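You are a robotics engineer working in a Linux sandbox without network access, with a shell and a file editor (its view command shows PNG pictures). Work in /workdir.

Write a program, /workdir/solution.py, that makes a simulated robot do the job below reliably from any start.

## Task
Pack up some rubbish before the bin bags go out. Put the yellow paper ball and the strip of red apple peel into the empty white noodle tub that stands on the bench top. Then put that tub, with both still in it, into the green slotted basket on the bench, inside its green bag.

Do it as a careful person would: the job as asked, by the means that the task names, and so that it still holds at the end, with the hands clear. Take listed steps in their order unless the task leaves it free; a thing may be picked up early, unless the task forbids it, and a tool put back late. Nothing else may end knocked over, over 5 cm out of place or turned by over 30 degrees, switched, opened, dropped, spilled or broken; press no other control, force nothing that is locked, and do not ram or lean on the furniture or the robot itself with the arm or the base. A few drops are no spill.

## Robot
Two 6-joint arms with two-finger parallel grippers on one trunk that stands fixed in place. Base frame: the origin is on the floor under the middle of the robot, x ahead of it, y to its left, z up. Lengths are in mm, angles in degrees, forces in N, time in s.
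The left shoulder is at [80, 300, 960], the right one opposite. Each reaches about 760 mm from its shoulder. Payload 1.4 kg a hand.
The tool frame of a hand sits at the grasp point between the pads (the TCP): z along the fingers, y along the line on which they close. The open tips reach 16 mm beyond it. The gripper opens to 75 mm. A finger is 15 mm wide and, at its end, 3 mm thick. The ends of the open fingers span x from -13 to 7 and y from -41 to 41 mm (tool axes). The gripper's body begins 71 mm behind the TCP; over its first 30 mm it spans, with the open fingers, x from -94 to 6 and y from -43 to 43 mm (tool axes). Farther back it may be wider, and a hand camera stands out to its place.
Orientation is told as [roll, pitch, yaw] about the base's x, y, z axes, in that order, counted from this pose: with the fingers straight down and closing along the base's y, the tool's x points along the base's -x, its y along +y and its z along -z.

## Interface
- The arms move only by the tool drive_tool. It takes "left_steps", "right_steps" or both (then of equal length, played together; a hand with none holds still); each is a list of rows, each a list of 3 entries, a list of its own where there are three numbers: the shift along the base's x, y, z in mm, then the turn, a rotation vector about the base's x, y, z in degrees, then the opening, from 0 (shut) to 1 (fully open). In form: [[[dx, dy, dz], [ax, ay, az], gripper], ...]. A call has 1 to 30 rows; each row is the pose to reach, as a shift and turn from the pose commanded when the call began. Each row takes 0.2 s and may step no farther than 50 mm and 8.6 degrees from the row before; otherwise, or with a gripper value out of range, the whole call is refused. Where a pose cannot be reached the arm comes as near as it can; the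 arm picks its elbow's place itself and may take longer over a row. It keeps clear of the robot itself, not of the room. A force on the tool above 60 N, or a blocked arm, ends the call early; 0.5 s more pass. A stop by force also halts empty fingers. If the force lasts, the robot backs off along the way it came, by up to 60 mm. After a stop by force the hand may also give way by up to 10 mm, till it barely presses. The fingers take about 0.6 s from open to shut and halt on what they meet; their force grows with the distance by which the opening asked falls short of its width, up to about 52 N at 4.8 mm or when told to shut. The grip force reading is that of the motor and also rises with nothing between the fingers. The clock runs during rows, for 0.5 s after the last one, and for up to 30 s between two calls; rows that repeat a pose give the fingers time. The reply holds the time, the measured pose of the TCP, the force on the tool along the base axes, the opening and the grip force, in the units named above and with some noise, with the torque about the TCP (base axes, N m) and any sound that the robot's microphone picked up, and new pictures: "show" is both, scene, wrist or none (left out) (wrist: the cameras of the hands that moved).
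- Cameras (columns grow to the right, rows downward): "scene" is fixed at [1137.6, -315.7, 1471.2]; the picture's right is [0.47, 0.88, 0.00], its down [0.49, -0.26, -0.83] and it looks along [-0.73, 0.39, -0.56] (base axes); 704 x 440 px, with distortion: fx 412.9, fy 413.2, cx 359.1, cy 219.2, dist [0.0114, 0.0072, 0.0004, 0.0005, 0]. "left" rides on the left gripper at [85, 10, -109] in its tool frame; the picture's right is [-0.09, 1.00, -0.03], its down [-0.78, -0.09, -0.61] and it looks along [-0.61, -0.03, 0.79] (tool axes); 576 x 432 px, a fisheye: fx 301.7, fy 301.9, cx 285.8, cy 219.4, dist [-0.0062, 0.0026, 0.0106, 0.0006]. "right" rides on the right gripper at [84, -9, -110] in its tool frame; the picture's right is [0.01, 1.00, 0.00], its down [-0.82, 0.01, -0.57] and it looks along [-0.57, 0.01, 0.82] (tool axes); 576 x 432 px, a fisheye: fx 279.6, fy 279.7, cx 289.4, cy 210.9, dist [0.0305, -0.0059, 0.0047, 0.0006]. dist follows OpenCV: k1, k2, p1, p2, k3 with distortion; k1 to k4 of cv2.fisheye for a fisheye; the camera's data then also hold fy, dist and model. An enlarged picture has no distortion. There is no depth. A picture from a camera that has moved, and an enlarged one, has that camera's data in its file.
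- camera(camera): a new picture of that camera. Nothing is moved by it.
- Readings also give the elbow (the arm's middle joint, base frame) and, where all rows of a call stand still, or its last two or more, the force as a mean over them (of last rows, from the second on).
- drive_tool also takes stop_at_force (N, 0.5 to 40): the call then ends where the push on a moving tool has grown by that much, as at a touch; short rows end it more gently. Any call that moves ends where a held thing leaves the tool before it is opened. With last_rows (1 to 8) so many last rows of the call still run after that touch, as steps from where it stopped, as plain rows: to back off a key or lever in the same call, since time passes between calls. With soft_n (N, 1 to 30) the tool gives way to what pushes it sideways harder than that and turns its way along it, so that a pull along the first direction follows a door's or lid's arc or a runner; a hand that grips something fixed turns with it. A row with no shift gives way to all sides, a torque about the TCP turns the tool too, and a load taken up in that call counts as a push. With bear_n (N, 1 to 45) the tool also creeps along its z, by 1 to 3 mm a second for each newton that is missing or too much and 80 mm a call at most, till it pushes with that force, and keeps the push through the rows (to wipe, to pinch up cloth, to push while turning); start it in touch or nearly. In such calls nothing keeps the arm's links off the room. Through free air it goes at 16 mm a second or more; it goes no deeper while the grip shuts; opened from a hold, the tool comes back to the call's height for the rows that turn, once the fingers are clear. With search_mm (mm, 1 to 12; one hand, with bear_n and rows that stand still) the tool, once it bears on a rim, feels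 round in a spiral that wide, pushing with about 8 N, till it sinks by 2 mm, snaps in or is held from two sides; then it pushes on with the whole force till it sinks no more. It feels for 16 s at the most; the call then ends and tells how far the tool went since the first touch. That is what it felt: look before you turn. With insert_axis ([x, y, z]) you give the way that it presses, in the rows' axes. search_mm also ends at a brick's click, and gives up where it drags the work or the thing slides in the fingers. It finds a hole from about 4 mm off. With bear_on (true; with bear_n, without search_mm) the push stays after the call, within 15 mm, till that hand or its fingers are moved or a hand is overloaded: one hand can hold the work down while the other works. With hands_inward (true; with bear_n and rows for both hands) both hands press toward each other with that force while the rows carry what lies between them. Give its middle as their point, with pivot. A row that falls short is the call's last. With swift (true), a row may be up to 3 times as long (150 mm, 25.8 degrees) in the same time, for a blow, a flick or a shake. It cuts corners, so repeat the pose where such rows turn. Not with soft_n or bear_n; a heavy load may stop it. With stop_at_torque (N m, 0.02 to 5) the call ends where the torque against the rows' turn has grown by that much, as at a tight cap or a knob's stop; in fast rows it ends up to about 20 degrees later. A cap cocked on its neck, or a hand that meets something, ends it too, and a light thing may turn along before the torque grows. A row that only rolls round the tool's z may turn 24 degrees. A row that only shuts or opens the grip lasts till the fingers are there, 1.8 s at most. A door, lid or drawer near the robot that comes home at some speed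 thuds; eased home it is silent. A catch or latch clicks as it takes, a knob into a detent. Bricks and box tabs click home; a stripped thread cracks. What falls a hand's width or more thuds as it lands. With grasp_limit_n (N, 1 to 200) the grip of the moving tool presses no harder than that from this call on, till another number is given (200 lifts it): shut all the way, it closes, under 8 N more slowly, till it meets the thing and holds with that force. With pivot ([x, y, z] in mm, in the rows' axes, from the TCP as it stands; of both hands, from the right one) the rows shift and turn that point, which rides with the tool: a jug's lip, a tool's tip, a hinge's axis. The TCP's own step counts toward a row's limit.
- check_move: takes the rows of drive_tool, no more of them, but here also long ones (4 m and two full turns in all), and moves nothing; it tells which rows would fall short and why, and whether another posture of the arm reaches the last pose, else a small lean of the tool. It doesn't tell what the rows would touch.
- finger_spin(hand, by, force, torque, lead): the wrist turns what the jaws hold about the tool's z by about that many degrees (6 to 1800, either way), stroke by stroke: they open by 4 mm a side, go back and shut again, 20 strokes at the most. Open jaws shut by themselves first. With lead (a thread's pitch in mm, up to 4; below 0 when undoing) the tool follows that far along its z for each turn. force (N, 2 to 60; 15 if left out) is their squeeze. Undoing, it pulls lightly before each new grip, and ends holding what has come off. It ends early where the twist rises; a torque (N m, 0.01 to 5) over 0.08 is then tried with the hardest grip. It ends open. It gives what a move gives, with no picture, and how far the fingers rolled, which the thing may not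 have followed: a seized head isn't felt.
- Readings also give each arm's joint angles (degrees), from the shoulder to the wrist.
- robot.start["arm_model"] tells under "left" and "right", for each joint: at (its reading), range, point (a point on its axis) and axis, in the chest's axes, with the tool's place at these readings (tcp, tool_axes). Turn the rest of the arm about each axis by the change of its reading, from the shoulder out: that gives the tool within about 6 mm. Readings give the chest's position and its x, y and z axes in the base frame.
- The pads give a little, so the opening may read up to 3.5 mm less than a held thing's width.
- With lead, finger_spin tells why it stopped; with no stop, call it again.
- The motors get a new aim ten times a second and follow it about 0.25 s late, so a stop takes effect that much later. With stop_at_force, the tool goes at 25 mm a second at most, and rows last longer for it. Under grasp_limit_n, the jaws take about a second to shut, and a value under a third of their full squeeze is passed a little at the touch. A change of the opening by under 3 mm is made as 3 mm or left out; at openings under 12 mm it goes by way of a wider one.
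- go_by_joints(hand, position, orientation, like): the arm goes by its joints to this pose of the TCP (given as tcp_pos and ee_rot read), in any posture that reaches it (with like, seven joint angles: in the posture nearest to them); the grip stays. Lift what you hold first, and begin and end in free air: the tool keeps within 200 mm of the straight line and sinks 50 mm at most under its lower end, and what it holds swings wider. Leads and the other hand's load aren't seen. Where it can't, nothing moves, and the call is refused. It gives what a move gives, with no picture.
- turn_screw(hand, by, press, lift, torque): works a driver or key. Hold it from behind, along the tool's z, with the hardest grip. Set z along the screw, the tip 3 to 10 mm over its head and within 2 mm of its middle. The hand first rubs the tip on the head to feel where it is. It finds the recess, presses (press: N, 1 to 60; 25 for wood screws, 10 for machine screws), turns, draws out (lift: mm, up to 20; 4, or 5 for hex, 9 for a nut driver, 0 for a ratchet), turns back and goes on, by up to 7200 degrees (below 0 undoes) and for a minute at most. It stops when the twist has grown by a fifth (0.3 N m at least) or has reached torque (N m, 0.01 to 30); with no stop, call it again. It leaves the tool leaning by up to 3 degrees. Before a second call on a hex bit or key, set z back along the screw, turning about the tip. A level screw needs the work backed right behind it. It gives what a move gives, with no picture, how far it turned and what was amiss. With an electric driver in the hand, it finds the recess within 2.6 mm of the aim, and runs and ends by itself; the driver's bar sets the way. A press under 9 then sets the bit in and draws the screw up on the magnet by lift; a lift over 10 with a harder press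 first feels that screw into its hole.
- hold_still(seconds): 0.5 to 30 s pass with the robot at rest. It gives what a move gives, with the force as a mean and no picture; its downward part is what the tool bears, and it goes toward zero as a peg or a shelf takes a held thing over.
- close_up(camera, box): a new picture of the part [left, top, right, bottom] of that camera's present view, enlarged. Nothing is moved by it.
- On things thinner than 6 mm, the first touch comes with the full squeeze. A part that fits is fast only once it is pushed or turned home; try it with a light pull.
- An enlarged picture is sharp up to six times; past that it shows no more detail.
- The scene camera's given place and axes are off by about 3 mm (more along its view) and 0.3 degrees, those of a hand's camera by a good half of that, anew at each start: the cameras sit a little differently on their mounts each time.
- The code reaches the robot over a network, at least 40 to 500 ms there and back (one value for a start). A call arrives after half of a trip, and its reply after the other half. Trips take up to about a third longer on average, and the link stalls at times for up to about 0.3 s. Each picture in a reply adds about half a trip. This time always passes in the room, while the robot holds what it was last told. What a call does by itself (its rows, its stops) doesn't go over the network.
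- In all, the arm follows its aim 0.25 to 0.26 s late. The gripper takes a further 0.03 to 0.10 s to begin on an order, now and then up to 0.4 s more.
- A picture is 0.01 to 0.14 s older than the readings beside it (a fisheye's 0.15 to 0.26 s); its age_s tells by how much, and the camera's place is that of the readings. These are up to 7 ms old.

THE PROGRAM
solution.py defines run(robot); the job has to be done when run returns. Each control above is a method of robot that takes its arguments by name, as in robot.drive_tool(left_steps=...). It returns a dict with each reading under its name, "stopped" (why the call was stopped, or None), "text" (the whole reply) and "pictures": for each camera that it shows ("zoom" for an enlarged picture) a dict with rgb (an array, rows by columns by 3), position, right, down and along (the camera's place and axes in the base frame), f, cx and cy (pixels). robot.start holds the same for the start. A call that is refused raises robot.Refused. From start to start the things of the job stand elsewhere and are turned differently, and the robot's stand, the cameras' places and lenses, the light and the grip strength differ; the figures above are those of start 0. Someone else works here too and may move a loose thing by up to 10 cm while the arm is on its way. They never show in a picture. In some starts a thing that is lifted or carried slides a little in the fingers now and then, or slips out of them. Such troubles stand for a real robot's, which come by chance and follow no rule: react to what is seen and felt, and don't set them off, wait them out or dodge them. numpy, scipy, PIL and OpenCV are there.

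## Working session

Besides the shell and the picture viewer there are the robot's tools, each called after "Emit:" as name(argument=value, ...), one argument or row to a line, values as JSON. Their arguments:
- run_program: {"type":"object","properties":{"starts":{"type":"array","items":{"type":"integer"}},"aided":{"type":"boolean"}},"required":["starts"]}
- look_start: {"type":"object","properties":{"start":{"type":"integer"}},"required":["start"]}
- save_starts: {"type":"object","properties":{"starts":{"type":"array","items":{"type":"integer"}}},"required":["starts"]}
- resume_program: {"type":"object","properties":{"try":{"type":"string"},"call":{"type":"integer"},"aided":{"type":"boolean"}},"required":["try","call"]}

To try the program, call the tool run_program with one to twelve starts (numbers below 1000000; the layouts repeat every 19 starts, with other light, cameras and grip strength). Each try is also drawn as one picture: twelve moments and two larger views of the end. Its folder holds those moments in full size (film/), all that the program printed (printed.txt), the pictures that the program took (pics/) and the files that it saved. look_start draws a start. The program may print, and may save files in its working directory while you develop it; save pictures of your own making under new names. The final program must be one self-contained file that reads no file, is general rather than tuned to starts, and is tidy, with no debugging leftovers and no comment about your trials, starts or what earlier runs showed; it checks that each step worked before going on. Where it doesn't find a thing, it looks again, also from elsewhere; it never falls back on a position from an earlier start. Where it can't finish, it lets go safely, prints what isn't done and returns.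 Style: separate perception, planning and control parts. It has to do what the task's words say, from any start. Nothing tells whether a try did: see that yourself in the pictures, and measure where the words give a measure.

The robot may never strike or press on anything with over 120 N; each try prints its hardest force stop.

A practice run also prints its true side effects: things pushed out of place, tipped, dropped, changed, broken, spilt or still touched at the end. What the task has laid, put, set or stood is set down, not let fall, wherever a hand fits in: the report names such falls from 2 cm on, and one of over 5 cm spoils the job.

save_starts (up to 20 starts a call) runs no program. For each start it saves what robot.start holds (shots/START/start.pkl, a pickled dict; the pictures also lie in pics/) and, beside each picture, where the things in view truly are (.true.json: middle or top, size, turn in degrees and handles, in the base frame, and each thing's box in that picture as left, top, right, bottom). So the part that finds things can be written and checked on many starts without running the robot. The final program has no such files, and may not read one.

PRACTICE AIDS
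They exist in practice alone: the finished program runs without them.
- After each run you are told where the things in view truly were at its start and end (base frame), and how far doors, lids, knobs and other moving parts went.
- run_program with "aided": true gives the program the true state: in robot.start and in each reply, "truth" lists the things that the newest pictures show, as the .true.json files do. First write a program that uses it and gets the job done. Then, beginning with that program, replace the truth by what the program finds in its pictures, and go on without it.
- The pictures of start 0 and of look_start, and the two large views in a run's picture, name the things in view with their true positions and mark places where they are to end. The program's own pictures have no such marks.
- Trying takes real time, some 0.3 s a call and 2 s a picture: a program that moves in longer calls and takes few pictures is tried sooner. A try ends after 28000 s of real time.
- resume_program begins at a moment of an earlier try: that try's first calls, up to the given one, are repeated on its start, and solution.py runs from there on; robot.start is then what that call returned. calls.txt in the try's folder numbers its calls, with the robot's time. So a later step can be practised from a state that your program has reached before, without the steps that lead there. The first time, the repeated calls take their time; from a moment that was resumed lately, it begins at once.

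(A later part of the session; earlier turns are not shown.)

```bash
cd /workdir; sed -n 1,560p solution.py
```

```text
"""Put the yellow paper ball and the apple peel into the noodle tub, then the tub into the green basket.

Lengths are in mm and angles in degrees, in the robot's base frame unless a name says otherwise.
"""
from dataclasses import dataclass, replace

import cv2
import numpy as np
from scipy import ndimage
from scipy.spatial.transform import Rotation


@dataclass(frozen=True)
class Vessel:
    """An open, truncated cone."""
    foot: float
    rim: float
    height: float

    def radius_at(self, z):
        return self.foot + (self.rim - self.foot) * np.clip(z / self.height, 0, 1)


TUB = Vessel(foot=51.5, rim=61.2, height=85.0)
BASKET = Vessel(foot=72.0, rim=103.5, height=210.0)
BASKET_INSIDE = Vessel(foot=68.0, rim=94.0, height=210.0)
BASKET_WITH_BAG = Vessel(foot=85.0, rim=128.0, height=232.0)
BALL_RADIUS = 28.0
BALL_MIDDLE = 24.0
PEEL_MIDDLE = 7.0
UP = np.array([0.0, 0.0, 1.0])


def unit(v):
    return v / np.linalg.norm(v, axis=-1, keepdims=True)


def turn(axes, *angles):
    """Rotation matrices from fixed-axis Euler angles, which may be arrays."""
    total = np.eye(3)
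    for axis, angle in zip(axes, angles):
        cross = np.cross(np.eye(3), np.eye(3)["xyz".index(axis)])
        angle = np.radians(angle)[..., None, None]
        total = (np.eye(3) + np.sin(angle) * cross + (1 - np.cos(angle)) * (cross @ cross)) @ total
    return total


def turn_by(vector):
    return Rotation.from_rotvec(np.array(vector, float), degrees=True).as_matrix()


def turn_between(start, end):
    """Rotation vector, in base axes, that takes one orientation to the other."""
    return Rotation.from_matrix(end @ np.swapaxes(start, -1, -2)).as_rotvec(degrees=True)


def levelling(axis):
    """The least rotation that sets an axis upright."""
    normal = np.cross(axis, UP)
    size = np.linalg.norm(normal)
    return turn_by(normal * np.degrees(np.arctan2(size, axis[2])) / max(size, 1e-9))


def ring(radius, z, count):
    angle = np.linspace(0, 2 * np.pi, count, endpoint=False)
    return np.c_[radius * np.cos(angle), radius * np.sin(angle), np.full(count, float(z))]


TUB_MIDDLE = TUB.height / 2 * UP
TUB_POINTS = np.vstack([ring(TUB.foot, 0, 16), ring(TUB.rim, TUB.height, 16)])


def strung(corners, step=14.0):
    """Points along a polyline."""
    corners = np.array(corners, float)
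    parts = [np.linspace(a, b, int(np.linalg.norm(b - a) / step) + 1, endpoint=False)
             for a, b in zip(corners, corners[1:])]
    return np.vstack(parts + [corners[-1:]])


def excess(value):
    return np.maximum(value, 0.0)


def best_of(cost, bounds, rounds, crowd=150):
    """Minimise by differential evolution. The cost takes a row for each variable and a column for each candidate."""
    random = np.random.default_rng(0)
    low, high = np.array(bounds, float).T
    x = random.uniform(low, high, (crowd, len(low)))
    x[0] = (low + high) / 2
    value = cost(x.T)
    for done in np.arange(rounds) / rounds:
        leaders = x[random.choice(np.argsort(value)[:max(3, int(crowd * 0.5 * (1 - done) ** 2))], crowd)]
        stride = random.uniform(0.4, 0.9, (crowd, 1))
        trial = x + stride * (leaders - x + x[random.permutation(crowd)] - x[random.permutation(crowd)])
        trial = np.clip(np.where(random.random(x.shape) < 0.9, trial, x), low, high)
        tried = cost(trial.T)
        better = tried < value
        x[better], value[better] = trial[better], tried[better]
    return x[value.argmin()], value.min()


def around(centre, span):
    return list(zip(np.subtract(centre, span), np.add(centre, span)))


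def grid(centre, span, step):
    """Points on a level square about the centre."""
    ticks = np.arange(-span, span + step / 2, step)
    return centre + np.array([(x, y, 0.0) for x in ticks for y in ticks])


@dataclass
class Pose:
    """A frame, or a stack of frames: origin p, and axes as the columns of R."""
    p: np.ndarray
    R: np.ndarray

    def place(self, points):
        """Points of this frame, given as rows, in the outer frame."""
        return self.p[..., None, :] + np.asarray(points, float) @ np.swapaxes(self.R, -1, -2)

    def point(self, point):
        return self.p + self.R @ np.asarray(point, float)

    def local(self, points):
        return (points - self.p) @ self.R

    def times(self, other):
        return Pose(self.point(other.p), self.R @ other.R)

    def inverse(self):
        return Pose(-self.p @ self.R, self.R.T)

    def shifted(self, shift):
        return Pose(self.p + shift, self.R)

    def toward(self, other, part):
        return Pose(self.p + part * (other.p - self.p), turn_by(part * turn_between(self.R, other.R)) @ self.R)


# ---------------------------------------------------------------------------------------------
# Perception
# ---------------------------------------------------------------------------------------------

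class View:
    """One picture with its camera's geometry."""

    def __init__(self, picture):
        self.rgb = np.asarray(picture["rgb"])
        self.pose = Pose(np.array(picture["position"], float),
                         np.column_stack([picture["right"], picture["down"], picture["along"]]).astype(float))
        self.focal = np.array([picture["f"], picture.get("fy", picture["f"])], float)
        self.centre = np.array([picture["cx"], picture["cy"]], float)
        self.fisheye = picture.get("model") == "fisheye"
        self.dist = np.array(picture.get("dist", np.zeros(5)), float)
        self.size = np.array(self.rgb.shape[1::-1])

    def project(self, points):
        d = self.pose.local(np.asarray(points, float))
        if self.fisheye:
            off = np.maximum(np.hypot(d[..., :1], d[..., 1:2]), 1e-9)
            angle = np.arctan2(off, d[..., 2:])
            square = np.minimum(angle, 1.3) ** 2
            flat = d[..., :2] / off * angle * (1 + square * np.polyval(self.dist[3::-1], square))
        else:
            flat = d[..., :2] / np.maximum(d[..., 2:], 1e-3)
            k1, k2, p1, p2, k3 = self.dist
            square = np.minimum((flat ** 2).sum(-1, keepdims=True), 2.0)
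            skew = 2 * np.clip(flat @ [p2, p1], -0.1, 0.1)[..., None]
            flat = flat * (np.polyval([k3, k2, k1, 1], square) + skew) + square * [p2, p1]
        return flat * self.focal + self.centre

    def rays(self, pixels):
        flat = (np.asarray(pixels, float) - self.centre) / self.focal
        if self.fisheye:
            seen = np.maximum(np.linalg.norm(flat, axis=-1, keepdims=True), 1e-9)
            angle = seen
            for _ in range(6):
                angle = seen / (1 + angle ** 2 * np.polyval(self.dist[3::-1], angle ** 2))
            d = np.concatenate([flat / seen * np.sin(angle), np.cos(angle)], -1)
        else:
            plain = cv2.undistortPoints(flat.reshape(-1, 1, 2), np.eye(3), self.dist).reshape(flat.shape)
            d = np.concatenate([plain, np.ones_like(plain[..., :1])], -1)
        return unit(d @ self.pose.R.T)

    def at_height(self, pixels, z):
        """Where the pixels' rays meet a level plane; far away for rays that miss it."""
        rays = self.rays(pixels)
        return self.pose.p + rays * (z - self.pose.p[2]) / np.minimum(rays[..., 2:], -1e-3)

    def shows(self, pixels, margin=2):
        return ((pixels >= margin) & (pixels <= self.size - 1 - margin)).all(-1)

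    def pixels_per_mm(self, point):
        d = self.pose.local(point)
        return self.focal[0] / (np.linalg.norm(d) if self.fisheye else max(d[2], 1.0))

    def sample(self, layer, pixels):
        """The layer's values at the pixels; zero outside the picture."""
        column, row = np.moveaxis(np.rint(np.clip(pixels, 0, self.size - 1)).astype(int), -1, 0)
        return layer[row, column] * self.shows(pixels)

    def log_colour(self, blur):
        return np.log(cv2.GaussianBlur(self.rgb.astype(np.float32), (0, 0), blur) + 4)


class Tint:
    """Hue, colour strength and lightness against the bench's own colour, which takes out the camera's cast.

    Red has a hue of about 15 degrees, orange 55, yellow 85 and the bag's green 115.
    """

    def __init__(self, view, on_bench, span=130):
        colour, self.scale = view.log_colour(0.8), view.pixels_per_mm(on_bench)
        pixels = view.project(grid(on_bench, span, span / 20))
        column, row = np.rint(pixels[view.shows(pixels)]).astype(int).T
        near = colour[row, column] if len(row) > 50 else colour[::8, ::8].reshape(-1, 3)
        plain = np.ptp(near, axis=1) <= max(0.36, np.percentile(np.ptp(near, axis=1), 15))
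        near = near[plain]
        colour -= np.median(near[near[:, 1] >= np.percentile(near[:, 1], 85) - 0.35], axis=0)
        self.chroma = (colour[..., 0] - colour[..., 1]) + 1j * (colour[..., 1] - colour[..., 2])
        self.hue, self.strength, self.lightness = np.angle(self.chroma, deg=True), abs(self.chroma), colour[..., 1]

    def mask(self, hues, strength):
        return (self.hue > hues[0]) & (self.hue < hues[1]) & (self.strength > strength)

    def crests(self, hues, width):
        """Pixels with a good part of the strongest such colour about them: this keeps blur from widening a thing."""
        strength = self.strength * self.mask(hues, 0)
        return strength > 0.35 * cv2.dilate(strength, np.ones((int(width * self.scale) | 1,) * 2))


class Edges:
    """Edge directions as doubled-angle complex numbers, so that only edges along an outline add up."""

    def __init__(self, view, grain):
        self.view = view
        colour = view.log_colour(grain)
        grey = colour.mean(-1)
        layers = (grey, 1.2 * (colour[..., 0] - grey), 1.2 * (colour[..., 2] - grey))
        slopes = [(cv2.Sobel(a, cv2.CV_32F, 1, 0) + 1j * cv2.Sobel(a, cv2.CV_32F, 0, 1)) * grain / 8 for a in layers]
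        self.field = sum(s * s for s in slopes) / (sum(abs(s) ** 2 for s in slopes) + 0.022 ** 2)

    def spread(self, pixels):
        """The field, widened so that an outline that is some pixels off still scores."""
        def blurred(sigma):
            return cv2.GaussianBlur(self.field.real, (0, 0), sigma) + 1j * cv2.GaussianBlur(self.field.imag, (0, 0), sigma)

        return blurred(pixels) - 0.6 * blurred(3 * pixels + 2)

    def score(self, layer, points, tangents):
        pixels = self.view.project(points)
        along = (self.view.project(points + tangents) - pixels) @ [1, 1j]
        return -(self.view.sample(layer, pixels) * np.conj(along / (abs(along) + 1e-9)) ** 2).real


RIM_POINTS, FOOT_POINTS = 44, 12


def outline(vessel, feet, axes, eye, side_heights):
    """Points and tangents of what a vessel shows to an eye: its rim, its two flanks and the front of its foot.

    From straight above only the rim shows; the other tangents are then zero.
    """
    to_eye = eye - feet
    rise = (to_eye * axes).sum(-1, keepdims=True)
    front = to_eye - rise * axes
    distance = np.linalg.norm(front, axis=-1, keepdims=True) + 1e-6
    front, flare = front / distance, (vessel.rim - vessel.foot) / vessel.height
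    front, across, axes = front[:, None], np.cross(axes, front)[:, None], np.broadcast_to(axes, feet.shape)[:, None]
    flank = np.arccos(np.clip((vessel.foot + flare * rise) / distance, -1, 1))
    heights = np.r_[np.full(RIM_POINTS, vessel.height), np.zeros(FOOT_POINTS), side_heights, side_heights]
    angles = np.hstack([np.linspace(-np.pi, np.pi, RIM_POINTS, endpoint=False) + 0 * flank,
                        np.linspace(-0.9, 0.9, FOOT_POINTS) * flank,
                        np.repeat([-1, 1], len(side_heights)) * flank])[..., None]
    outward = np.cos(angles) * front + np.sin(angles) * across
    points = feet[:, None] + outward * vessel.radius_at(heights)[:, None] + axes * heights[:, None]
    tangents = np.cos(angles) * across - np.sin(angles) * front
    flanks = slice(RIM_POINTS + FOOT_POINTS, None)
    tangents[:, flanks] = axes + flare * outward[:, flanks]
    tangents[flank[:, 0] < 0.4, RIM_POINTS:] = 0
    return points, tangents


@dataclass
class SeenTub:
    foot: np.ndarray
    axis: np.ndarray
    share: float

    @property
    def sure(self):
        return self.share > 0.5

    def foot_on(self, bench, view):
        """The foot's place if the tub stands on a bench of known height."""
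        return view.at_height(view.project(self.foot + 60 * self.axis), bench + 60) - 60 * UP


class TubFinder:
    """Fits the tub's outline to a picture's edges. A fit counts if enough of that outline is seen."""

    def __init__(self, view, near):
        self.view, scale = view, view.pixels_per_mm(near + TUB.height * UP)
        self.edges = Edges(view, max(0.8, 0.7 * scale))
        self.rough, self.middling, self.fine = (self.edges.spread(max(0.5, mm * scale)) for mm in (2.5, 1.2, 0.4))

    def outline(self, feet, axes):
        return outline(TUB, feet, axes, self.view.pose.p, np.linspace(10, 80, 7))

    def scores(self, layer, feet, axes):
        return self.edges.score(layer, *self.outline(feet, axes))

    def polish(self, foot, axis, slack):
        """Refine a rough place. The tub's known size gives its distance; slack bounds its lean."""
        rim = foot + axis * TUB.height
        sight, sideways = rim - self.view.pose.p, unit(np.cross(axis, [1, 0.1, 0]))
        across = unit(np.cross(sight, sideways + axis))
        shifts = np.array([10 * across, 10 * unit(np.cross(sight, across)), 0.04 * sight + 5 * unit(sight)])
        leans = np.radians(slack) * np.array([sideways, np.cross(axis, sideways)])

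        def placed(x):
            axes = unit(axis + x[3:].T @ leans)
            return rim + x[:3].T @ shifts - axes * TUB.height, axes

        x = np.zeros(5)
        for layer, span in ((self.middling, 1), (self.fine, 0.3)):
            x, value = best_of(lambda x: -self.scores(layer, *placed(x)).mean(-1), around(x, span), 25, 60)
        foot, axis = placed(x)
        points, tangents = self.outline(foot[None], axis[None])
        seen = self.edges.score(self.edges.field, points, tangents) > 0.25
        return value, SeenTub(foot, axis, seen.sum() / tangents.any(-1).sum())

    def best_among(self, feet, axes, slack):
        axes = np.broadcast_to(axes, feet.shape)
        rims, fits = feet + axes * TUB.height, []
        rating = np.concatenate([self.scores(self.rough, feet[i:i + 3000], axes[i:i + 3000]).mean(-1)
                                 for i in range(0, len(feet), 3000)])
        for _ in range(3):
            best = rating.argmax()
            fits.append(self.polish(feet[best], axes[best], slack))
            rating[np.linalg.norm(rims - rims[best], axis=1) + np.linalg.norm(feet - feet[best], axis=1) < 30] = -1
        return min(fits, key=lambda fit: fit[0])[1]

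    def standing(self, near, span, slack=0.0):
        heights = (-14, 0, 14) if slack else (0,)
        return self.best_among(np.vstack([grid(near + dz * UP, span, 4) for dz in heights]), UP, slack)

    def held(self, tool, tub_in_tool):
        """The tub in the fingers, where it may have swung or slid."""
        swings = np.meshgrid(np.arange(-8, 9, 4), np.arange(-40, 41, 4), np.arange(-15, 16, 3))
        R = tool.R @ turn("xyz", *swings).reshape(-1, 3, 3)
        slides = (-8, -2, 4, 10, 16)
        feet = np.vstack([tool.point([0, 0, slide]) + R @ tub_in_tool.p for slide in slides])
        return self.best_among(feet, np.tile(R @ tub_in_tool.R[:, 2], (len(slides), 1)), 5)


def find_tub(view, near):
    """Roughly the foot of the tub that stands on the bench about a place; None if there is none."""
    seen = TubFinder(view, near).standing(near, 180, 4)
    return seen.foot_on(near[2], view) if seen.share > 0.65 and abs(seen.foot[2] - near[2]) < 50 else None


BAG_SHAPE = np.vstack([ring(radius, z, 32) for z, radius in ((105, 88), (135, 104), (165, 114), (195, 116), (218, 106))])


def find_bag(view, near, span):
    """Roughly the foot of the basket, from the silhouette of its bright green bag; None if there is none."""
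    scale = view.pixels_per_mm(near + 150 * UP)
    green = closed(Tint(view, near, 220).mask((100, 125), 0.42), 9 * scale)
    green = cv2.GaussianBlur(green.astype(np.float32), (0, 0), 3 * scale)
    feet = grid(near, span, 12)
    filled = view.sample(green, view.project(feet[:, None] + BAG_SHAPE[::3])).mean(-1)
    if filled.max() < 0.5:
        return None
    foot = feet[filled.argmax()]
    for reach in (48, 9):
        hull = cv2.convexHull(view.project(foot + BAG_SHAPE).astype(np.float32), returnPoints=False).ravel()
        border = strung(BAG_SHAPE[np.r_[hull, hull[0]]], 10)
        outward = unit(border - 165 * UP) * 7
        feet = grid(foot, reach, reach / 12)[:, None]
        contrast = (view.sample(green, view.project(feet + border - outward))
                    - view.sample(green, view.project(feet + border + outward)))
        foot = feet[contrast.mean(-1).argmax(), 0]
    return foot


def fit_basket(view, rough):
    """The basket's foot from its own edges: the flanks, the foot, and the rim that shows through the bag."""
    scale = view.pixels_per_mm(rough + 150 * UP)
    edges = Edges(view, max(0.8, 0.7 * scale))
    layer, feet, heights = edges.spread(max(0.6, 1.0 * scale)), grid(rough, 20, 1), np.linspace(12, 80, 8)
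    outer = edges.score(layer, *outline(Vessel(69, BASKET.rim, 206), feet, UP, view.pose.p, heights))
    inner = edges.score(layer, *outline(Vessel(69, BASKET_INSIDE.rim, 208), feet, UP, view.pose.p, heights))
    rating = np.c_[outer, inner[:, :RIM_POINTS]].mean(-1) - 1e-4 * ((feet - rough) ** 2).sum(-1)
    return feet[rating.argmax()]


def disc(pixels):
    return cv2.getStructuringElement(cv2.MORPH_ELLIPSE, (int(pixels) | 1,) * 2)


def closed(mask, pixels):
    return cv2.morphologyEx(mask.astype(np.uint8), cv2.MORPH_CLOSE, disc(pixels))


def opened(mask, pixels):
    return cv2.morphologyEx(mask.astype(np.uint8), cv2.MORPH_OPEN, disc(pixels))


@dataclass
class Patch:
    """A coloured patch of a picture, taken as a thing at a known height."""
    eye: np.ndarray
    middle: np.ndarray
    heading: float
    length: float
    breadth: float
    hue: float
    strength: float
    lightness: float
    alone: float
    unevenness: float
    doubt: float = 0.0

    @property
    def ray(self):
        return unit(self.middle - self.eye)

    def misses(self, point):
        return np.linalg.norm(np.cross(self.ray, point - self.eye))


def patches(view, tint, mask, near, span):
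    """The mask's patches within the span about a place, at that place's height."""
    scale = view.pixels_per_mm(near)
    labels, _ = ndimage.label(ndimage.binary_fill_holes(closed(mask, 4 * scale)))
    ground = ((tint.strength < 0.14) | tint.mask((100, 130), 0)) & (tint.lightness > -0.8)
    for number, box in enumerate(ndimage.find_objects(labels), 1):
        pixels = np.argwhere(labels[box] == number)[:, ::-1] + [box[1].start, box[0].start]
        if len(pixels) < max(8, 25 * scale ** 2):
            continue
        middle = view.at_height(pixels.mean(0), near[2])
        if np.linalg.norm(middle - near) > span:
            continue
        facing = view.rays(pixels) * np.linalg.norm(middle - view.pose.p)
        breadth, length = 4 * np.sqrt(excess(np.linalg.eigvalsh(np.cov(facing.T))[1:]))
        along = np.linalg.eigh(np.cov(view.at_height(pixels, near[2])[:, :2].T))[1][:, 1]
        column, row = pixels[mask[pixels[:, 1], pixels[:, 0]]].T
        chroma = tint.chroma[row, column].mean()
        heading = np.degrees(np.arctan2(along[1], along[0]))
        close_by = view.project(middle + (ring(1, 0, 40) * [length / 2 + 12, breadth / 2 + 12, 0]) @ turn("z", heading).T)
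        yield Patch(view.pose.p, middle, heading, length, breadth,
                    np.angle(chroma, deg=True), abs(chroma), np.median(tint.lightness[row, column]),
                    view.sample(ground, view.project(middle + ring(48, 0, 24))).mean(),
                    view.sample(tint.lightness, close_by).std())


def outside(value, low, high, unit_size):
    return (max(low - value, value - high, 0.0) / unit_size) ** 2


class Ball:
    name, middle_height, apparent_size = "the yellow paper ball", BALL_MIDDLE, 49.5
    opening, held_widths = 75.0, (22, 68)

    @staticmethod
    def masks(tint):
        return [tint.mask((64, 104), 0.2), tint.mask((72, 98), 0.28)]

    @staticmethod
    def doubt(p):
        return (outside(p.hue, 76, 95, 3) + outside(p.strength, 0.3, 0.75, 0.08) + outside(p.length, 48, 62, 6)
                + outside(p.breadth, 42, 56, 7) + outside(p.alone, 0.6, 1, 0.3))

    @staticmethod
    def moved(before, after):
        return np.linalg.norm(after.middle - before.middle) > 35

    @staticmethod
    def load(tool, patch):
        """Spheres, in the tool frame, that stand for it once the fingers have closed on it."""
        return np.r_[tool.local(patch.middle) * [1, 0, 1], BALL_RADIUS][None]


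class Peel:
    name, middle_height, apparent_size = "the apple peel", PEEL_MIDDLE, None
    opening, held_widths = 38.0, (1.5, 34)

    @staticmethod
    def masks(tint):
        warm = tint.crests((-25, 88), 16)
        return [warm & (tint.strength > least) for least in (0.12, 0.24, 0.4)] + [tint.mask((-25, 40), 0.24)]

    @staticmethod
    def doubt(p):
        """Red side up it is dark and strong. Cream side up or on edge it is faint, and counts on plain bench only."""
        red = (outside(p.hue, 0, 44, 5) + outside(p.lightness, -2.0, -0.6, 0.15) + outside(p.strength, 0.4, 2, 0.06)
               + outside(p.breadth, 5, 12.5, 1.2) + outside(p.alone, 0.55, 1, 0.2) + outside(p.unevenness, 0, 0.25, 0.12))
        faint = (outside(p.hue, 10, 82, 4) + outside(p.lightness, -0.9, 0.2, 0.15) + outside(p.strength, 0, 0.36, 0.04)
                 + outside(p.breadth, 3.5, 12, 1) + outside(p.alone, 0.9, 1, 0.12) + outside(p.unevenness, 0, 0.1, 0.06))
        return min(red, 2 + faint) + outside(p.length, 27, 48, 4)

    @staticmethod
    def moved(before, after):
        return Ball.moved(before, after) or abs((after.heading - before.heading + 90) % 180 - 90) > 25

    @staticmethod
    def load(tool, patch):
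        along = unit(np.cross(tool.R[:, 1], UP))
        return np.c_[tool.local(patch.middle + np.outer([-19, 0, 19], along)) * [1, 0, 1], np.full(3, 7.0)]


class TubWall:
    name, held_widths = "the tub", (1.0, 14)


LITTER = (Ball, Peel)


class LitterFinder:
    """Finds one piece of litter in pictures, and remembers places that only look like it."""

    def __init__(self, kind):
        self.kind, self.lookalikes = kind, []

    def find(self, view, near, span, most_doubt):
        """Patches that may be it, the likeliest first.

        The later, stricter masks count only where the earlier ones ran together with something larger.
        """
        tint, found = Tint(view, near - self.kind.middle_height * UP), []
        for mask in self.kind.masks(tint):
            found += [patch for patch in patches(view, tint, mask, near, span)
                      if patch.length < 80 and all(other.misses(patch.middle) > 25 for other in found)]
        for patch in found:
            patch.doubt = (self.kind.doubt(patch) + (np.linalg.norm(patch.middle - near) / span) ** 2
                           + sum(doubt for place, doubt in self.lookalikes if patch.misses(place) < 35))
        return sorted((patch for patch in found if patch.doubt < most_doubt), key=lambda patch: patch.doubt)

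    def note_miss(self, place):
        """A closer look at this place didn't bear it out."""
        self.lookalikes.append((place, 3))

    def note_taken(self, view, place):
        """It has been gripped at this place, so whatever else the picture shows of its colour is another thing."""
        self.lookalikes = [(patch.middle, 5.5) for patch in self.find(view, place, 600, np.inf) if patch.misses(place) > 45]


def triangulate(kind, sightings, height, height_error):
    """The place that agrees best with a hand's lines of sight, the litter's apparent size and its expected height."""
    rows, values = [UP / height_error], [height / height_error]
    for patch in sightings:
        distance = np.linalg.norm(patch.middle - patch.eye)
        across = (np.eye(3) - np.outer(patch.ray, patch.ray)) / (1.5 + 0.04 * excess(distance - 130))
        rows, values = rows + list(across), values + list(across @ patch.eye)
        if kind.apparent_size:
            distance *= kind.apparent_size / np.sqrt(patch.length * patch.breadth)
            rows, values = rows + [patch.ray / 9], values + [(patch.ray @ patch.eye + distance) / 9]
```

```bash
cd /workdir; sed -n 560,1130p solution.py
```

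```text
            rows, values = rows + [patch.ray / 9], values + [(patch.ray @ patch.eye + distance) / 9]
    return np.linalg.lstsq(np.array(rows), np.array(values), rcond=None)[0]


def litter_in_tub(view, foot):
    """What shows within the standing tub's rim, and where. The peel is redder than the ball, or lies clear of it."""
    scale, tint = view.pixels_per_mm(foot), Tint(view, foot)
    rim = np.rint(view.project(foot + ring(TUB.rim - 4, TUB.height, 24))).astype(np.int32)
    coloured = tint.mask((-30, 106), 0.2) & (cv2.fillPoly(np.zeros(tint.hue.shape, np.uint8), [rim], 1) > 0)
    ball = opened(closed(coloured & (tint.hue > 60), 3 * scale), 30 * scale) > 0
    hue, strength = (np.median(tint.hue[ball]), np.median(tint.strength[ball])) if ball.any() else (85, 0.45)
    redder = opened(coloured & (tint.hue < hue - 18), 3)
    flesh = coloured & (tint.hue < hue + 10) & (tint.strength > 0.5 * strength)
    apart = opened(flesh & (cv2.dilate(ball.astype(np.uint8), disc(14 * scale)) == 0), 3 * scale)
    found = {}
    for kind, mask in ((Ball, ball), (Peel, redder | apart)):
        if mask.sum() > 30 * scale ** 2:
            found[kind] = view.at_height(np.argwhere(mask).mean(0)[::-1], foot[2] + 4 + kind.middle_height)
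    return found


def tub_in_bag(view, foot):
    """Whether, seen from above, something as large as the tub and not green fills the middle of the basket."""
    colour = view.log_colour(1.5)
    greenness = colour[..., 1] - (colour[..., 0] + colour[..., 2]) / 2
    rim = view.project(foot + ring(BASKET.rim, BASKET.height, 48))
    depths = view.project(foot + np.vstack([ring(radius, 100, radius) for radius in range(5, 65, 5)]))
    if view.shows(rim).mean() < 0.3:
        return False
    bag = np.percentile(view.sample(greenness, rim)[view.shows(rim)], 70)
    return bag > 0.2 and view.sample(greenness < 0.5 * bag, depths).mean() > 0.25


class BareBench:
    """A map of how far each place lies from anything that isn't bare bench top."""
    STEP, SPAN = 4.0, 400.0

    def __init__(self, view, tub_foot):
        count = int(2 * self.SPAN / self.STEP) + 1
        points = grid(tub_foot, self.SPAN, self.STEP).reshape(count, count, 3)
        self.corner, pixels, tint = points[0, 0], view.project(points), Tint(view, tub_foot)
        layers = [cv2.remap(np.ascontiguousarray(layer, np.float32), pixels.astype(np.float32), None, cv2.INTER_LINEAR)
                  for layer in (tint.chroma.real, tint.chroma.imag, tint.lightness)]
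        red, yellow, light = (cv2.GaussianBlur(layer, (0, 0), 1.2) for layer in layers)
        slope = np.sqrt(sum(np.hypot(*np.gradient(layer)) ** 2 for layer in (2 * red, 2 * yellow, light)))
        bare = (np.hypot(red, yellow) < 0.055) & (abs(light) < 0.6) & (slope < 0.035) & view.shows(pixels)
        labels, _ = ndimage.label(ndimage.binary_opening(ndimage.median_filter(bare, 3), iterations=3))
        beside = labels[np.linalg.norm(points - tub_foot, axis=-1) < 130]
        bare = labels == 1 + np.bincount(beside, minlength=2)[1:].argmax()
        shadow = view.at_height(view.project(tub_foot + TUB_POINTS * [1.45, 1.45, 1.1]), tub_foot[2])
        own = cv2.convexHull(np.rint((shadow - self.corner)[:, 1::-1] / self.STEP).astype(np.int32))
        self.distance = ndimage.distance_transform_edt(cv2.fillPoly(bare.astype(np.uint8), [own], 1)) * self.STEP

    def room(self, points):
        return ndimage.map_coordinates(self.distance, (points - self.corner)[:, :2].T / self.STEP, order=0)


class Overview:
    """Finds things with the fixed camera. Its methods give None where they find nothing."""
    WORK_MIDDLE, WORK_SPAN = np.array([540.0, 20.0, 760.0]), 420

    def __init__(self, robot):
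        self.robot, self.view = robot, View(robot.start["pictures"]["scene"])
        self.bench, self.heights = self.WORK_MIDDLE[2], []

    @property
    def middle(self):
        return np.r_[self.WORK_MIDDLE[:2], self.bench]

    def look(self):
        self.view = View(self.robot.camera(camera="scene")["pictures"]["scene"])

    def close_up(self, point, radius):
        half = np.minimum(radius * self.view.pixels_per_mm(point) / self.view.size[1], 0.5) * self.view.size
        centre = np.clip(self.view.project(point), half, self.view.size - half)
        box = np.rint(np.r_[centre - half, centre + half]).astype(int).tolist()
        return View(self.robot.close_up(camera="scene", box=box)["pictures"]["zoom"])

    def tub(self):
        rough = TubFinder(self.view, self.middle).standing(self.middle, 320).foot_on(self.bench, self.view)
        view = self.close_up(rough + TUB_MIDDLE, 90)
        seen = TubFinder(view, rough).standing(rough, 28)
        if not seen.sure or abs(seen.foot[2] - self.bench) > 40:
            return None
        if not self.heights:
            self.note_bench(seen.foot[2])
        return seen.foot_on(self.bench, view)

    def held_tub(self, expected):
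        """The middle of the tub in mid-air, near an expected pose."""
        view = self.close_up(expected.point(TUB_MIDDLE), 100)
        feet = np.vstack([grid(expected.p + dz * UP, 36, 4) for dz in (-18, 0, 18)])
        seen = TubFinder(view, expected.p).best_among(feet, expected.R[:, 2], 7)
        return seen.foot + TUB_MIDDLE[2] * seen.axis if seen.share > 0.65 else None

    def note_bench(self, height):
        self.heights.append(height)
        self.bench = np.mean(self.heights)

    def basket(self):
        rough = find_bag(self.view, self.middle, self.WORK_SPAN)
        return None if rough is None else self.basket_near(rough)

    def basket_near(self, place):
        view = self.close_up(place + 120 * UP, 190)
        bag = find_bag(view, np.r_[place[:2], self.bench], 120)
        return None if bag is None else (bag + fit_basket(view, bag)) / 2

    def litter(self, finder, allowed):
        """The likeliest allowed patch in close-ups of what looks like the litter or, failing that, of the whole bench."""
        middle, found = self.middle + finder.kind.middle_height * UP, []
        likely = list(filter(allowed, finder.find(self.view, middle, self.WORK_SPAN + 80, 16)))
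        tiles = [middle + [x, y, 0] for x in (-110, 110) for y in (-320, -100, 120)]
        for place, radius, span in [(patch.middle, 85, 50) for patch in likely[:3]] + [(tile, 130, 250) for tile in tiles]:
            found += filter(allowed, finder.find(self.close_up(place, radius), place, span, 7))
            if any(patch.doubt < 3 for patch in found):
                break
        return min(found, key=lambda patch: patch.doubt, default=None)

# ---------------------------------------------------------------------------------------------
# Planning
# ---------------------------------------------------------------------------------------------

FINGERS_DOWN = np.diag([-1.0, 1.0, -1.0])
FULL_OPENING = 75.0
PEEL_GRIP_PLACES = (4, 9, 6, 12)
RIM_PITCHES = (19, 28)
RIM_OPENING = 45.0
RIM_RELEASE_OPENING = 14.0


class Kinematics:
    """Closed-form model of one arm: base swing, shoulder, elbow, wrist pitch, wrist swing, roll.

    Poses are those of the real hand, which is turned by `skew` about the TCP against the hand as the motors read it.
    """
    LOW = np.array([-140.0, -88, 2, -88, 2, -118])
    HIGH = np.array([140.0, 118, 175, 88, 178, 118])
    SHOULDER_AHEAD, UPPER_ARM, FOREARM, WRIST_LINK = 20.0, 264.0, 252.24, 74.0
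    FOREARM_BEND = np.arctan2(60, 245)
    WRIST_IN_TOOL = np.array([-44.0, 0.0, -166.3])
    LONGEST_STRETCH = 503.0

    def __init__(self, model, chest):
        self.base = np.array([*model["point"][0][:2], model["point"][1][2]]) + chest
        self.skew = np.eye(3)

    def as_read(self, pose):
        return Pose(pose.p, self.skew.T @ pose.R)

    def as_real(self, pose):
        return Pose(pose.p, self.skew @ pose.R)

    def bearing(self, point):
        return np.degrees(np.arctan2(point[1] - self.base[1], point[0] - self.base[0]))

    def reach(self, points):
        return np.linalg.norm((points - self.base)[..., :2], axis=-1)

    def joints(self, pose):
        """Joint angles for the poses, and by how much each pose is out of range (0 if it is within)."""
        pose = self.as_read(pose)
        wrist = pose.point(self.WRIST_IN_TOOL) - self.base
        swing = np.arctan2(wrist[..., 1], wrist[..., 0])
        c, s, z = np.cos(swing), np.sin(swing), pose.R[..., 2]
        lean = np.arctan2(z[..., 0] * c + z[..., 1] * s, -z[..., 2])
        aside = np.arcsin(np.clip(z[..., 1] * c - z[..., 0] * s, -1, 1))
        ahead = np.stack([np.cos(lean) * c, np.cos(lean) * s, np.sin(lean)], -1)
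        roll = np.arctan2((ahead * pose.R[..., 1]).sum(-1), -(ahead * pose.R[..., 0]).sum(-1))
        out = np.hypot(wrist[..., 0], wrist[..., 1]) - self.SHOULDER_AHEAD - self.WRIST_LINK * np.sin(lean)
        up = wrist[..., 2] + self.WRIST_LINK * np.cos(lean)
        stretch, a, b = np.hypot(out, up), self.UPPER_ARM, self.FOREARM
        bend = np.arccos(np.clip((stretch ** 2 - a * a - b * b) / (2 * a * b), -1, 1))
        shoulder = np.arctan2(out, up) - np.arctan2(b * np.sin(bend), a + b * np.cos(bend))
        elbow = bend + self.FOREARM_BEND
        q = np.degrees(np.stack([swing, shoulder, elbow, np.pi - lean - shoulder - elbow, np.pi / 2 - aside, roll], -1))
        beyond = (excess(q - self.HIGH + 5) + excess(self.LOW + 5 - q)).sum(-1)
        return q, beyond + excess(stretch - self.LONGEST_STRETCH)

    def frames(self, q):
        """The tool's pose and the places of the elbow, the forearm's end, the wrist and the wrist's motor."""
        swing, shoulder, elbow, pitch, aside, roll = np.moveaxis(q, -1, 0)
        heading = turn("z", swing)

        def link(angle, length):
            return heading @ turn("y", angle) @ UP * length

        at_elbow = self.base + heading[..., 0] * self.SHOULDER_AHEAD + link(shoulder, self.UPPER_ARM)
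        at_pitch = at_elbow + link(shoulder + elbow - np.degrees(self.FOREARM_BEND), self.FOREARM)
        total = shoulder + elbow + pitch
        wrist = at_pitch + link(total, self.WRIST_LINK)
        R = heading @ turn("zxy", -roll, 90 - aside, total - 180) @ FINGERS_DOWN
        tool = self.as_real(Pose(wrist - R @ self.WRIST_IN_TOOL, R))
        return tool, at_elbow, at_pitch, wrist, wrist + link(total - 90, 55)

    def pose(self, q):
        return self.frames(q)[0]

    def link_spheres(self, q):
        """Centres and radii of spheres that cover the arm from the elbow to the wrist."""
        _, elbow, pitch, wrist, motor = self.frames(q)
        centres = [elbow + t * (pitch - elbow) for t in np.linspace(0, 1, 6)] + [wrist, motor]
        return np.stack(centres, -2), np.full(len(centres), 38.0)


class HandShape:
    """Spheres (x, y, z, radius), in the tool frame, along the edges of the hand and of its camera."""
    FINGER_EDGE = strung([(7, 25, -68), (7, 25, -48), (6, 2, 16), (-7, 2, 16), (-94, 25, -54), (-94, 25, -68)], 11)
    PLATE_EDGE = strung([(6, 0, -64), (6, 36, -64), (0, 43, -72), (-84, 43, -72), (-94, 36, -64), (-94, 0, -64),
                         (-94, 15, -110), (-84, 43, -84), (0, 43, -84)], 25)

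    def __init__(self, camera_at):
        housing = camera_at + [7, 0, -9]
        stick = strung([(-15, 0, housing[2] - 4), housing - [0, 0, 4]], 20)
        self.camera = np.vstack([np.c_[stick, np.full(len(stick), 6.0)], [*housing, 16.0]])

    def body(self, opening):
        half = np.vstack([self.FINGER_EDGE + [0, opening / 2, 0], self.PLATE_EDGE])
        edges = np.vstack([half, half * [1, -1, 1]])
        motor = [(-44, 0, z, 29) for z in (-110, -135)]
        return np.vstack([np.c_[edges, np.zeros(len(edges))], motor])

    def whole(self, opening):
        return np.vstack([self.body(opening), self.camera])


def room_outside(vessel, foot, points):
    """Distance from the points to a vessel taken as solid; negative within it."""
    d = points - foot
    aside = np.hypot(d[..., 0], d[..., 1]) - vessel.radius_at(d[..., 2])
    above = d[..., 2] - vessel.height
    return np.where((aside > 0) & (above > 0), np.hypot(aside, above), np.maximum(aside, above))


def room_inside(vessel, foot, points):
    """Distance to a vessel's wall for points that have to stay within it or above it."""
    d = points - foot
    aside = vessel.radius_at(d[..., 2]) - np.hypot(d[..., 0], d[..., 1])
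    above = d[..., 2] - vessel.height
    return np.where((aside > 0) & (above > 0), np.hypot(aside, above), np.maximum(aside, above))


def least_room(room, pose, spheres):
    return (room(pose.place(spheres[:, :3])) - spheres[:, 3]).min(-1)


@dataclass
class Obstacles:
    """Upright things on the bench, as (vessel, foot) pairs."""
    solids: list

    def room(self, points):
        free = np.full(points.shape[:-1], 1000.0)
        for vessel, foot in self.solids:
            free = np.minimum(free, room_outside(vessel, foot, points))
        return free


def hand_axes(yaw, pitch, roll):
    """Fingers down, pitched so that the camera sinks, rolled so that one finger sinks, then yawed."""
    return turn("yxz", -pitch, roll, yaw) @ FINGERS_DOWN


def backed_off(pose, distance):
    """The pose withdrawn along a line halfway between the fingers' own direction and the vertical."""
    return pose.shifted(distance * unit(UP - pose.R[..., 2]))


def lowest_tip(pose, opening):
    return pose.place([(x, side * opening / 2, 16) for x in (-7, 6) for side in (-1, 1)])[..., 2].min(-1)


TUB_FLARE = np.degrees(np.arctan2(TUB.rim - TUB.foot, TUB.height))


def rim_grip(side, pitch):
    """The tool's pose, in the tub's frame, with the tub's wall between the pads."""
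    return Pose(np.array([0, side * (TUB.rim - 0.8), TUB.height - 3.0]), hand_axes(0, pitch, -side * TUB_FLARE))


def tub_spheres(tub_in_tool):
    return np.c_[tub_in_tool.place(TUB_POINTS), np.zeros(len(TUB_POINTS))]


@dataclass
class Choice:
    """A planned pose, the numbers that it was made from, its cost, and any poses that lead in to it."""
    pose: Pose
    numbers: np.ndarray
    cost: float
    way: list = None

    @property
    def feasible(self):
        return self.cost < 150


def choose(pose_of, cost, bounds, rounds, like=None):
    """The cheapest pose within the bounds, or close to an earlier choice."""
    if like is None:
        x, _ = best_of(cost, bounds, rounds)
    else:
        x, _ = best_of(lambda x: cost(x) + 0.02 * ((x.T - like.numbers) ** 2).sum(-1), around(like.numbers, 15), 25, 80)
    return Choice(pose_of(x), x, cost(x[:, None])[0])


def cheapest(choices):
    return min(choices, key=lambda choice: choice.cost)


def shared_spot(foot, bare, kinematics):
    """A place for the tub, near where it is, that is bare and well within the reach of both arms."""
    spots = grid(foot, 300, 10)
    beyond = sum(excess(kin.reach(spots) - 540) for kin in kinematics)
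    return spots[(0.1 * np.linalg.norm(spots - foot, axis=1) + excess(90 - bare.room(spots)) + 3 * beyond).argmin()]


class Planner:
    """Chooses poses and paths for one arm."""
    MOST_TUB_LEAN = 15.0

    def __init__(self, kinematics, camera):
        self.kin, self.camera, self.shape = kinematics, camera, HandShape(camera.p)

    def strain(self, pose):
        return 30 * self.kin.joints(pose)[1]

    def room(self, pose, spheres, obstacles):
        centres, radii = self.kin.link_spheres(self.kin.joints(pose)[0])
        return np.minimum(least_room(obstacles.room, pose, spheres), (obstacles.room(centres) - radii).min(-1))

    def approach_cost(self, pose, opening, bench, obstacles, way):
        """Cost of being out of reach or too near to something, at a grasp and on the way in to it."""
        spheres = self.shape.whole(opening)
        upper = spheres[spheres[:, 2] < -30]
        cost = 8 * excess(20 - least_room(lambda x: x[..., 2] - bench, pose, upper))
        for at in (pose, backed_off(pose, way / 2), backed_off(pose, way)):
            room = self.room(at, spheres, obstacles)
            cost = cost + self.strain(at) + 0.6 * excess(22 - room) + 5 * excess(8 - room)
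        return cost

    def rest(self, eye, sights):
        """A folded pose, swung outward as far as it takes to keep out of an eye's lines of sight."""
        q = np.array([[swing * np.sign(self.kin.base[1]), -25, 95, 75, 90, 0] for swing in (0, 25, 50, 75)], float)
        body = np.concatenate([self.kin.link_spheres(q)[0], self.kin.pose(q).place([(0, 0, 0), (-44, 0, -80)])], 1)
        lines = np.vstack([strung([eye, sight], 25) for sight in sights])
        clear = np.linalg.norm(body[:, :, None] - lines, axis=-1).min((1, 2))
        return self.kin.pose(q[np.minimum(clear, 130).argmax()])

    def lookouts(self, bench):
        """High poses from which the hand's camera sees the bench, each with the place in the middle of its sight."""
        inward = -np.sign(self.kin.base[1])
        for swing, shoulder, elbow in ((32, 22, 54), (-5, 22, 54), (0, -5, 90), (48, -5, 88)):
            pose = self.kin.pose(np.array([swing * inward, shoulder, elbow, 83, 90, 0], float))
            eye = pose.times(self.camera)
            sight = eye.R @ turn("x", 21) @ UP
            yield pose, eye.p + sight * (bench - eye.p[2]) / sight[2]

    def viewpoint(self, target, height, obstacles):
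        """A pose in which the hand's camera looks down on the target, past the fingers."""
        bearing, spheres = self.kin.bearing(target), self.shape.whole(FULL_OPENING)

        def pose_of(x):
            R = turn("zxyz", x[3], x[4], -x[5], bearing) @ FINGERS_DOWN
            return Pose(target + x[:3].T - R @ self.camera.p, R)

        def cost(x):
            pose = pose_of(x)
            right, down, along = np.einsum("nij,in->jn", pose.R @ self.camera.R, -x[:3])
            framing = (excess(abs(np.degrees(np.arctan2(right, along))) - 22)
                       + excess(abs(np.degrees(np.arctan2(down, along)) + 18) - 4))
            taste = 0.002 * (x[0] ** 2 + x[1] ** 2 + (x[2] - height) ** 2) + 0.08 * abs(x[3]) + 0.01 * x[4] ** 2
            return taste + 3 * framing + self.strain(pose) + 4 * excess(30 - self.room(pose, spheres, obstacles))

        bounds = [(-130, 130), (-130, 130), (height - 40, height + 60), (-100, 100), (-30, 30), (-25, 45)]
        return choose(pose_of, cost, bounds, 50)

    def ball_grasp(self, patch, obstacles, like=None):
        bearing, bench = self.kin.bearing(patch.middle), patch.middle[2] - BALL_MIDDLE

        def pose_of(x):
            R = hand_axes(bearing + x[0], x[1], x[2])
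            return Pose(patch.middle - R @ np.array([-1.5, 0, 3.5]), R)

        def cost(x):
            taste = 0.05 * abs(x[0]) + 0.01 * (x[1] - 15) ** 2 + 0.06 * x[2] ** 2
            return taste + self.approach_cost(pose_of(x), Ball.opening, bench, obstacles, 100)

        return choose(pose_of, cost, [(-125, 125), (-25, 55), (-25, 25)], 30, like)

    def peel_grasp(self, patch, beyond, obstacles, like=None):
        """Across the strip, with the fingertips on the bench. Their near corners reach lowest and do the gripping,
        so the TCP goes some way beyond the strip's middle."""
        bearing, bench = self.kin.bearing(patch.middle), patch.middle[2] - PEEL_MIDDLE

        def pose_of(x):
            R = hand_axes(bearing + x[0], x[1], x[2])
            pose = Pose(patch.middle - R[..., 0] * (beyond + 0.2 * x[1])[..., None] - R[..., 2] * 9, R)
            return pose.shifted((bench - lowest_tip(pose, 18))[..., None] * UP)

        def cost(x):
            askew = (bearing + x[0] - patch.heading + 90) % 180 - 90
            taste = 0.03 * abs(x[0]) + 0.02 * (x[1] - 7) ** 2 + 0.08 * x[2] ** 2 + 0.05 * askew ** 2
            return taste + self.approach_cost(pose_of(x), Peel.opening, bench, obstacles, 100)

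        return choose(pose_of, cost, [(-125, 125), (-25, 55), (-25, 25)], 40, like)

    def tub_grasp(self, foot, grip, obstacles, like=None):
        """The place round the rim for a grip that is given in the tub's frame."""
        def pose_of(x):
            return Pose(foot, turn("z", x[0])).times(grip)

        def cost(x):
            pose = pose_of(x)
            return self.approach_cost(pose, RIM_OPENING, foot[2], obstacles, 50) + 0.03 * abs(self.kin.joints(pose)[0][:, 5])

        grasp = choose(pose_of, cost, [(-180, 180)], 6, like)
        return replace(grasp, way=[backed_off(grasp.pose, height) for height in (35, 24, 8, 0)])

    def rim_grasp(self, foot, obstacles):
        """A grip on the tub's rim, as upright as the arm's reach allows, and its place."""
        for pitch in RIM_PITCHES:
            options = [(grip, self.tub_grasp(foot, grip, obstacles)) for grip in (rim_grip(1, pitch), rim_grip(-1, pitch))]
            grip, grasp = min(options, key=lambda option: option[1].cost)
            if grasp.feasible:
                break
        return grip, grasp

    def way_in(self, pose_of, end, rooms, climb, step, dislike=lambda pose: 0):
        """The choice, with poses that lead down to it as far from a vessel's wall as they can."""
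        way = [end.numbers]
        for _ in range(int(np.ceil(climb / step))):
            def cost(x, below=way[-1]):
                pose = pose_of(x)
                change = 0.02 * ((x.T - below) ** 2 @ [1, 1, 0, 4, 4, 4])
                tight = sum(0.1 * excess(22 - room) ** 2 for room in rooms(pose))
                return self.strain(pose) + change + tight + dislike(pose) + 0.004 * (x[0] ** 2 + x[1] ** 2)

            way.append(best_of(cost, around(way[-1] + [0, 0, step, 0, 0, 0], [15, 15, 0, 6, 8, 10]), 25, 80)[0])
        return replace(end, way=[pose_of(x) for x in reversed(way)])

    def release_in_tub(self, foot, load, opening, ball, obstacles, like=None):
        """The pose that brings the load (spheres in the tool frame) nearest to the tub's floor.

        It goes beside the ball if that is in already, else to one side, to leave room for what follows.
        """
        bearing, body = self.kin.bearing(foot), self.shape.body(opening)
        whole, middle = self.shape.whole(opening), load[:, :3].mean(0)

        def pose_of(x):
            R = hand_axes(bearing + x[3], x[4], x[5])
            return Pose(foot + np.einsum("...ij,j...->...i", turn("z", bearing + x[3]), x[:3]) - R @ middle, R)

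        def inside(points):
            return room_inside(TUB, foot, points)

        def beside(points):
            return np.minimum(room_outside(TUB, foot, points), points[..., 2] - foot[2] - 25)

        def rooms(pose):
            return least_room(inside, pose, body), least_room(inside, pose, load), least_room(beside, pose, self.shape.camera)

        def lowest(pose):
            return least_room(lambda points: points[..., 2] - foot[2], pose, load)

        def cost(x):
            pose = pose_of(x)
            fall, (hand_room, load_room, camera_room) = lowest(pose) - 5, rooms(pose)
            total = abs(fall) + 10 * excess(-fall) + 10 * excess(fall - 30) + 0.01 * abs(x[3]) + 0.004 * x[5] ** 2
            total += self.strain(pose) + self.strain(backed_off(pose, 25)) + 0.3 * excess(x[4] - 35)
            total += 4 * (excess(6 - hand_room) + excess(5 - load_room) + excess(10 - camera_room))
            total += 3 * excess(12 - self.room(pose, whole, obstacles))
            if ball is None:
                return total + 0.35 * excess(16 - abs((pose.point(middle) - foot) @ turn("z", bearing)[:, 1]))
            gap = least_room(lambda points: np.linalg.norm(points - ball, axis=-1), pose, np.vstack([body, load]))
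            return total + 3 * excess(BALL_RADIUS - gap)

        sectors = [None] if like else [(-125, -15), (-15, 15), (15, 125)]
        end = cheapest(choose(pose_of, cost, [(-30, 40), (-40, 40), (10, 70), yaws, (5, 50), (-30, 30)], 60, like)
                       for yaws in sectors)
        return self.way_in(pose_of, end, rooms, TUB.height + 12 - lowest(end.pose), 16)

    def release_in_basket(self, foot, tub_in_tool, like=None):
        """The pose that has the held tub as deep in the basket as the hand fits."""
        bearing, hand, tub = self.kin.bearing(foot), self.shape.body(RIM_RELEASE_OPENING), tub_spheres(tub_in_tool)
        middle = tub_in_tool.point(TUB_MIDDLE)

        def pose_of(x):
            R = turn("zxyz", x[3], x[4], x[5], bearing) @ FINGERS_DOWN
            return Pose(foot + x[:3].T - R @ middle, R)

        def inside(points):
            return room_inside(BASKET_INSIDE, foot, points)

        def off_wall(points):
            return np.maximum(inside(points), room_outside(BASKET, foot, points))

        def lean(pose):
            return np.degrees(np.arccos(np.clip((pose.R @ tub_in_tool.R)[..., 2, 2], -1, 1)))

        def rooms(pose):
            hand_room = np.minimum(least_room(inside, pose, hand), least_room(off_wall, pose, self.shape.camera))
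            return hand_room, least_room(inside, pose, tub)

        def lowest(pose):
            return least_room(lambda points: points[..., 2] - foot[2], pose, tub)

        def cost(x):
            pose = pose_of(x)
            hand_room, tub_room = rooms(pose)
            tight = excess(10 - hand_room) + excess(6 - tub_room) + excess(4 - lowest(pose))
            taste = 0.02 * abs(x[3]) + 4 * excess(lean(pose) - self.MOST_TUB_LEAN)
            return x[2] - TUB.height / 2 + self.strain(pose) + 10 * tight + taste

        end = choose(pose_of, cost, [(-40, 40), (-40, 40), (45, 150), (-35, 60), (-35, 35), (-45, 25)], 100, like)
        climb = BASKET_WITH_BAG.height + 8 - lowest(end.pose)
        return self.way_in(pose_of, end, rooms, climb, 22, lambda pose: 0.011 * lean(pose) ** 2)

    def above(self, pose, height):
        """The pose, raised straight up and leant as far as that takes to stay within reach."""
        bearing, leans = np.radians(self.kin.bearing(pose.p)), np.array(sorted(np.arange(-30.0, 62.0, 2.0), key=abs))
        R = turn_by(np.outer(leans, [np.sin(bearing), -np.cos(bearing), 0])) @ pose.R
        return Pose(pose.p + height * UP, R[self.strain(Pose(pose.p + height * UP, R)).argmin()])

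    def stand_off(self, pose, target, distance):
        """The pose, moved without a turn so that the camera has the target in full view beyond the fingertips."""
        eye = target - distance * pose.R @ self.camera.R @ turn("x", 21) @ UP
        return self.above(Pose(eye - pose.R @ self.camera.p, pose.R), 0)

    def path(self, start, goal, spheres, bench, obstacles):
        """Poses from start to goal along straight lines in joint space, by way of higher ones where needed."""
        def lifted(pose, height):
            return self.kin.joints(self.above(pose, height))[0]

        def room(q):
            pose = self.kin.pose(q)
            return np.minimum(self.room(pose, spheres, obstacles), least_room(lambda x: x[..., 2] - bench - 45, pose, spheres))

        first, last = self.kin.joints(start)[0], self.kin.joints(goal)[0]
        heights = (0, 40, 80, 130, 190)
        ups, downs = [lifted(start, h) for h in heights], [lifted(goal, h) for h in heights]
        ends = np.minimum(room(np.array([first, last])), 25)
        best, least = None, np.inf
        for up in ups:
            for down in downs:
                q = strung([first, up, down, last], 4.0)
                run = np.r_[0, np.cumsum(np.linalg.norm(np.diff(q, axis=0), axis=1))]
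                wanted = np.minimum(25, np.minimum(ends[0] + run, ends[1] + run[-1] - run))
                cost = run[-1] + 12 * excess(wanted - room(q)).max()
                if cost < least:
                    best, least = q, cost
        return [self.kin.pose(q) for q in best[1:]]


# ---------------------------------------------------------------------------------------------
# Control
# ---------------------------------------------------------------------------------------------

def separation(a, b):
    """Distance between two poses, where a degree of turn counts as 5.5 mm."""
    return max(np.linalg.norm(b.p - a.p), 5.5 * np.linalg.norm(turn_between(a.R, b.R)), 1e-6)


def paced(way, speed):
    """One pose for each row along the way, easing in and out; speed is in mm a second."""
    run = np.r_[0, np.cumsum([separation(a, b) for a, b in zip(way, way[1:])])]
    count = int(np.ceil(run[-1] / (0.2 * speed))) + 2
    pace = np.minimum(1, np.minimum(np.arange(count) + 1, count - np.arange(count)) / 3)
    marks = np.interp(np.cumsum(pace) / pace.sum() * run[-1], run, np.arange(len(way)))
    index = np.minimum(marks.astype(int), len(way) - 2)
    return [way[i].toward(way[i + 1], mark - i) for i, mark in zip(index, marks)]
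```

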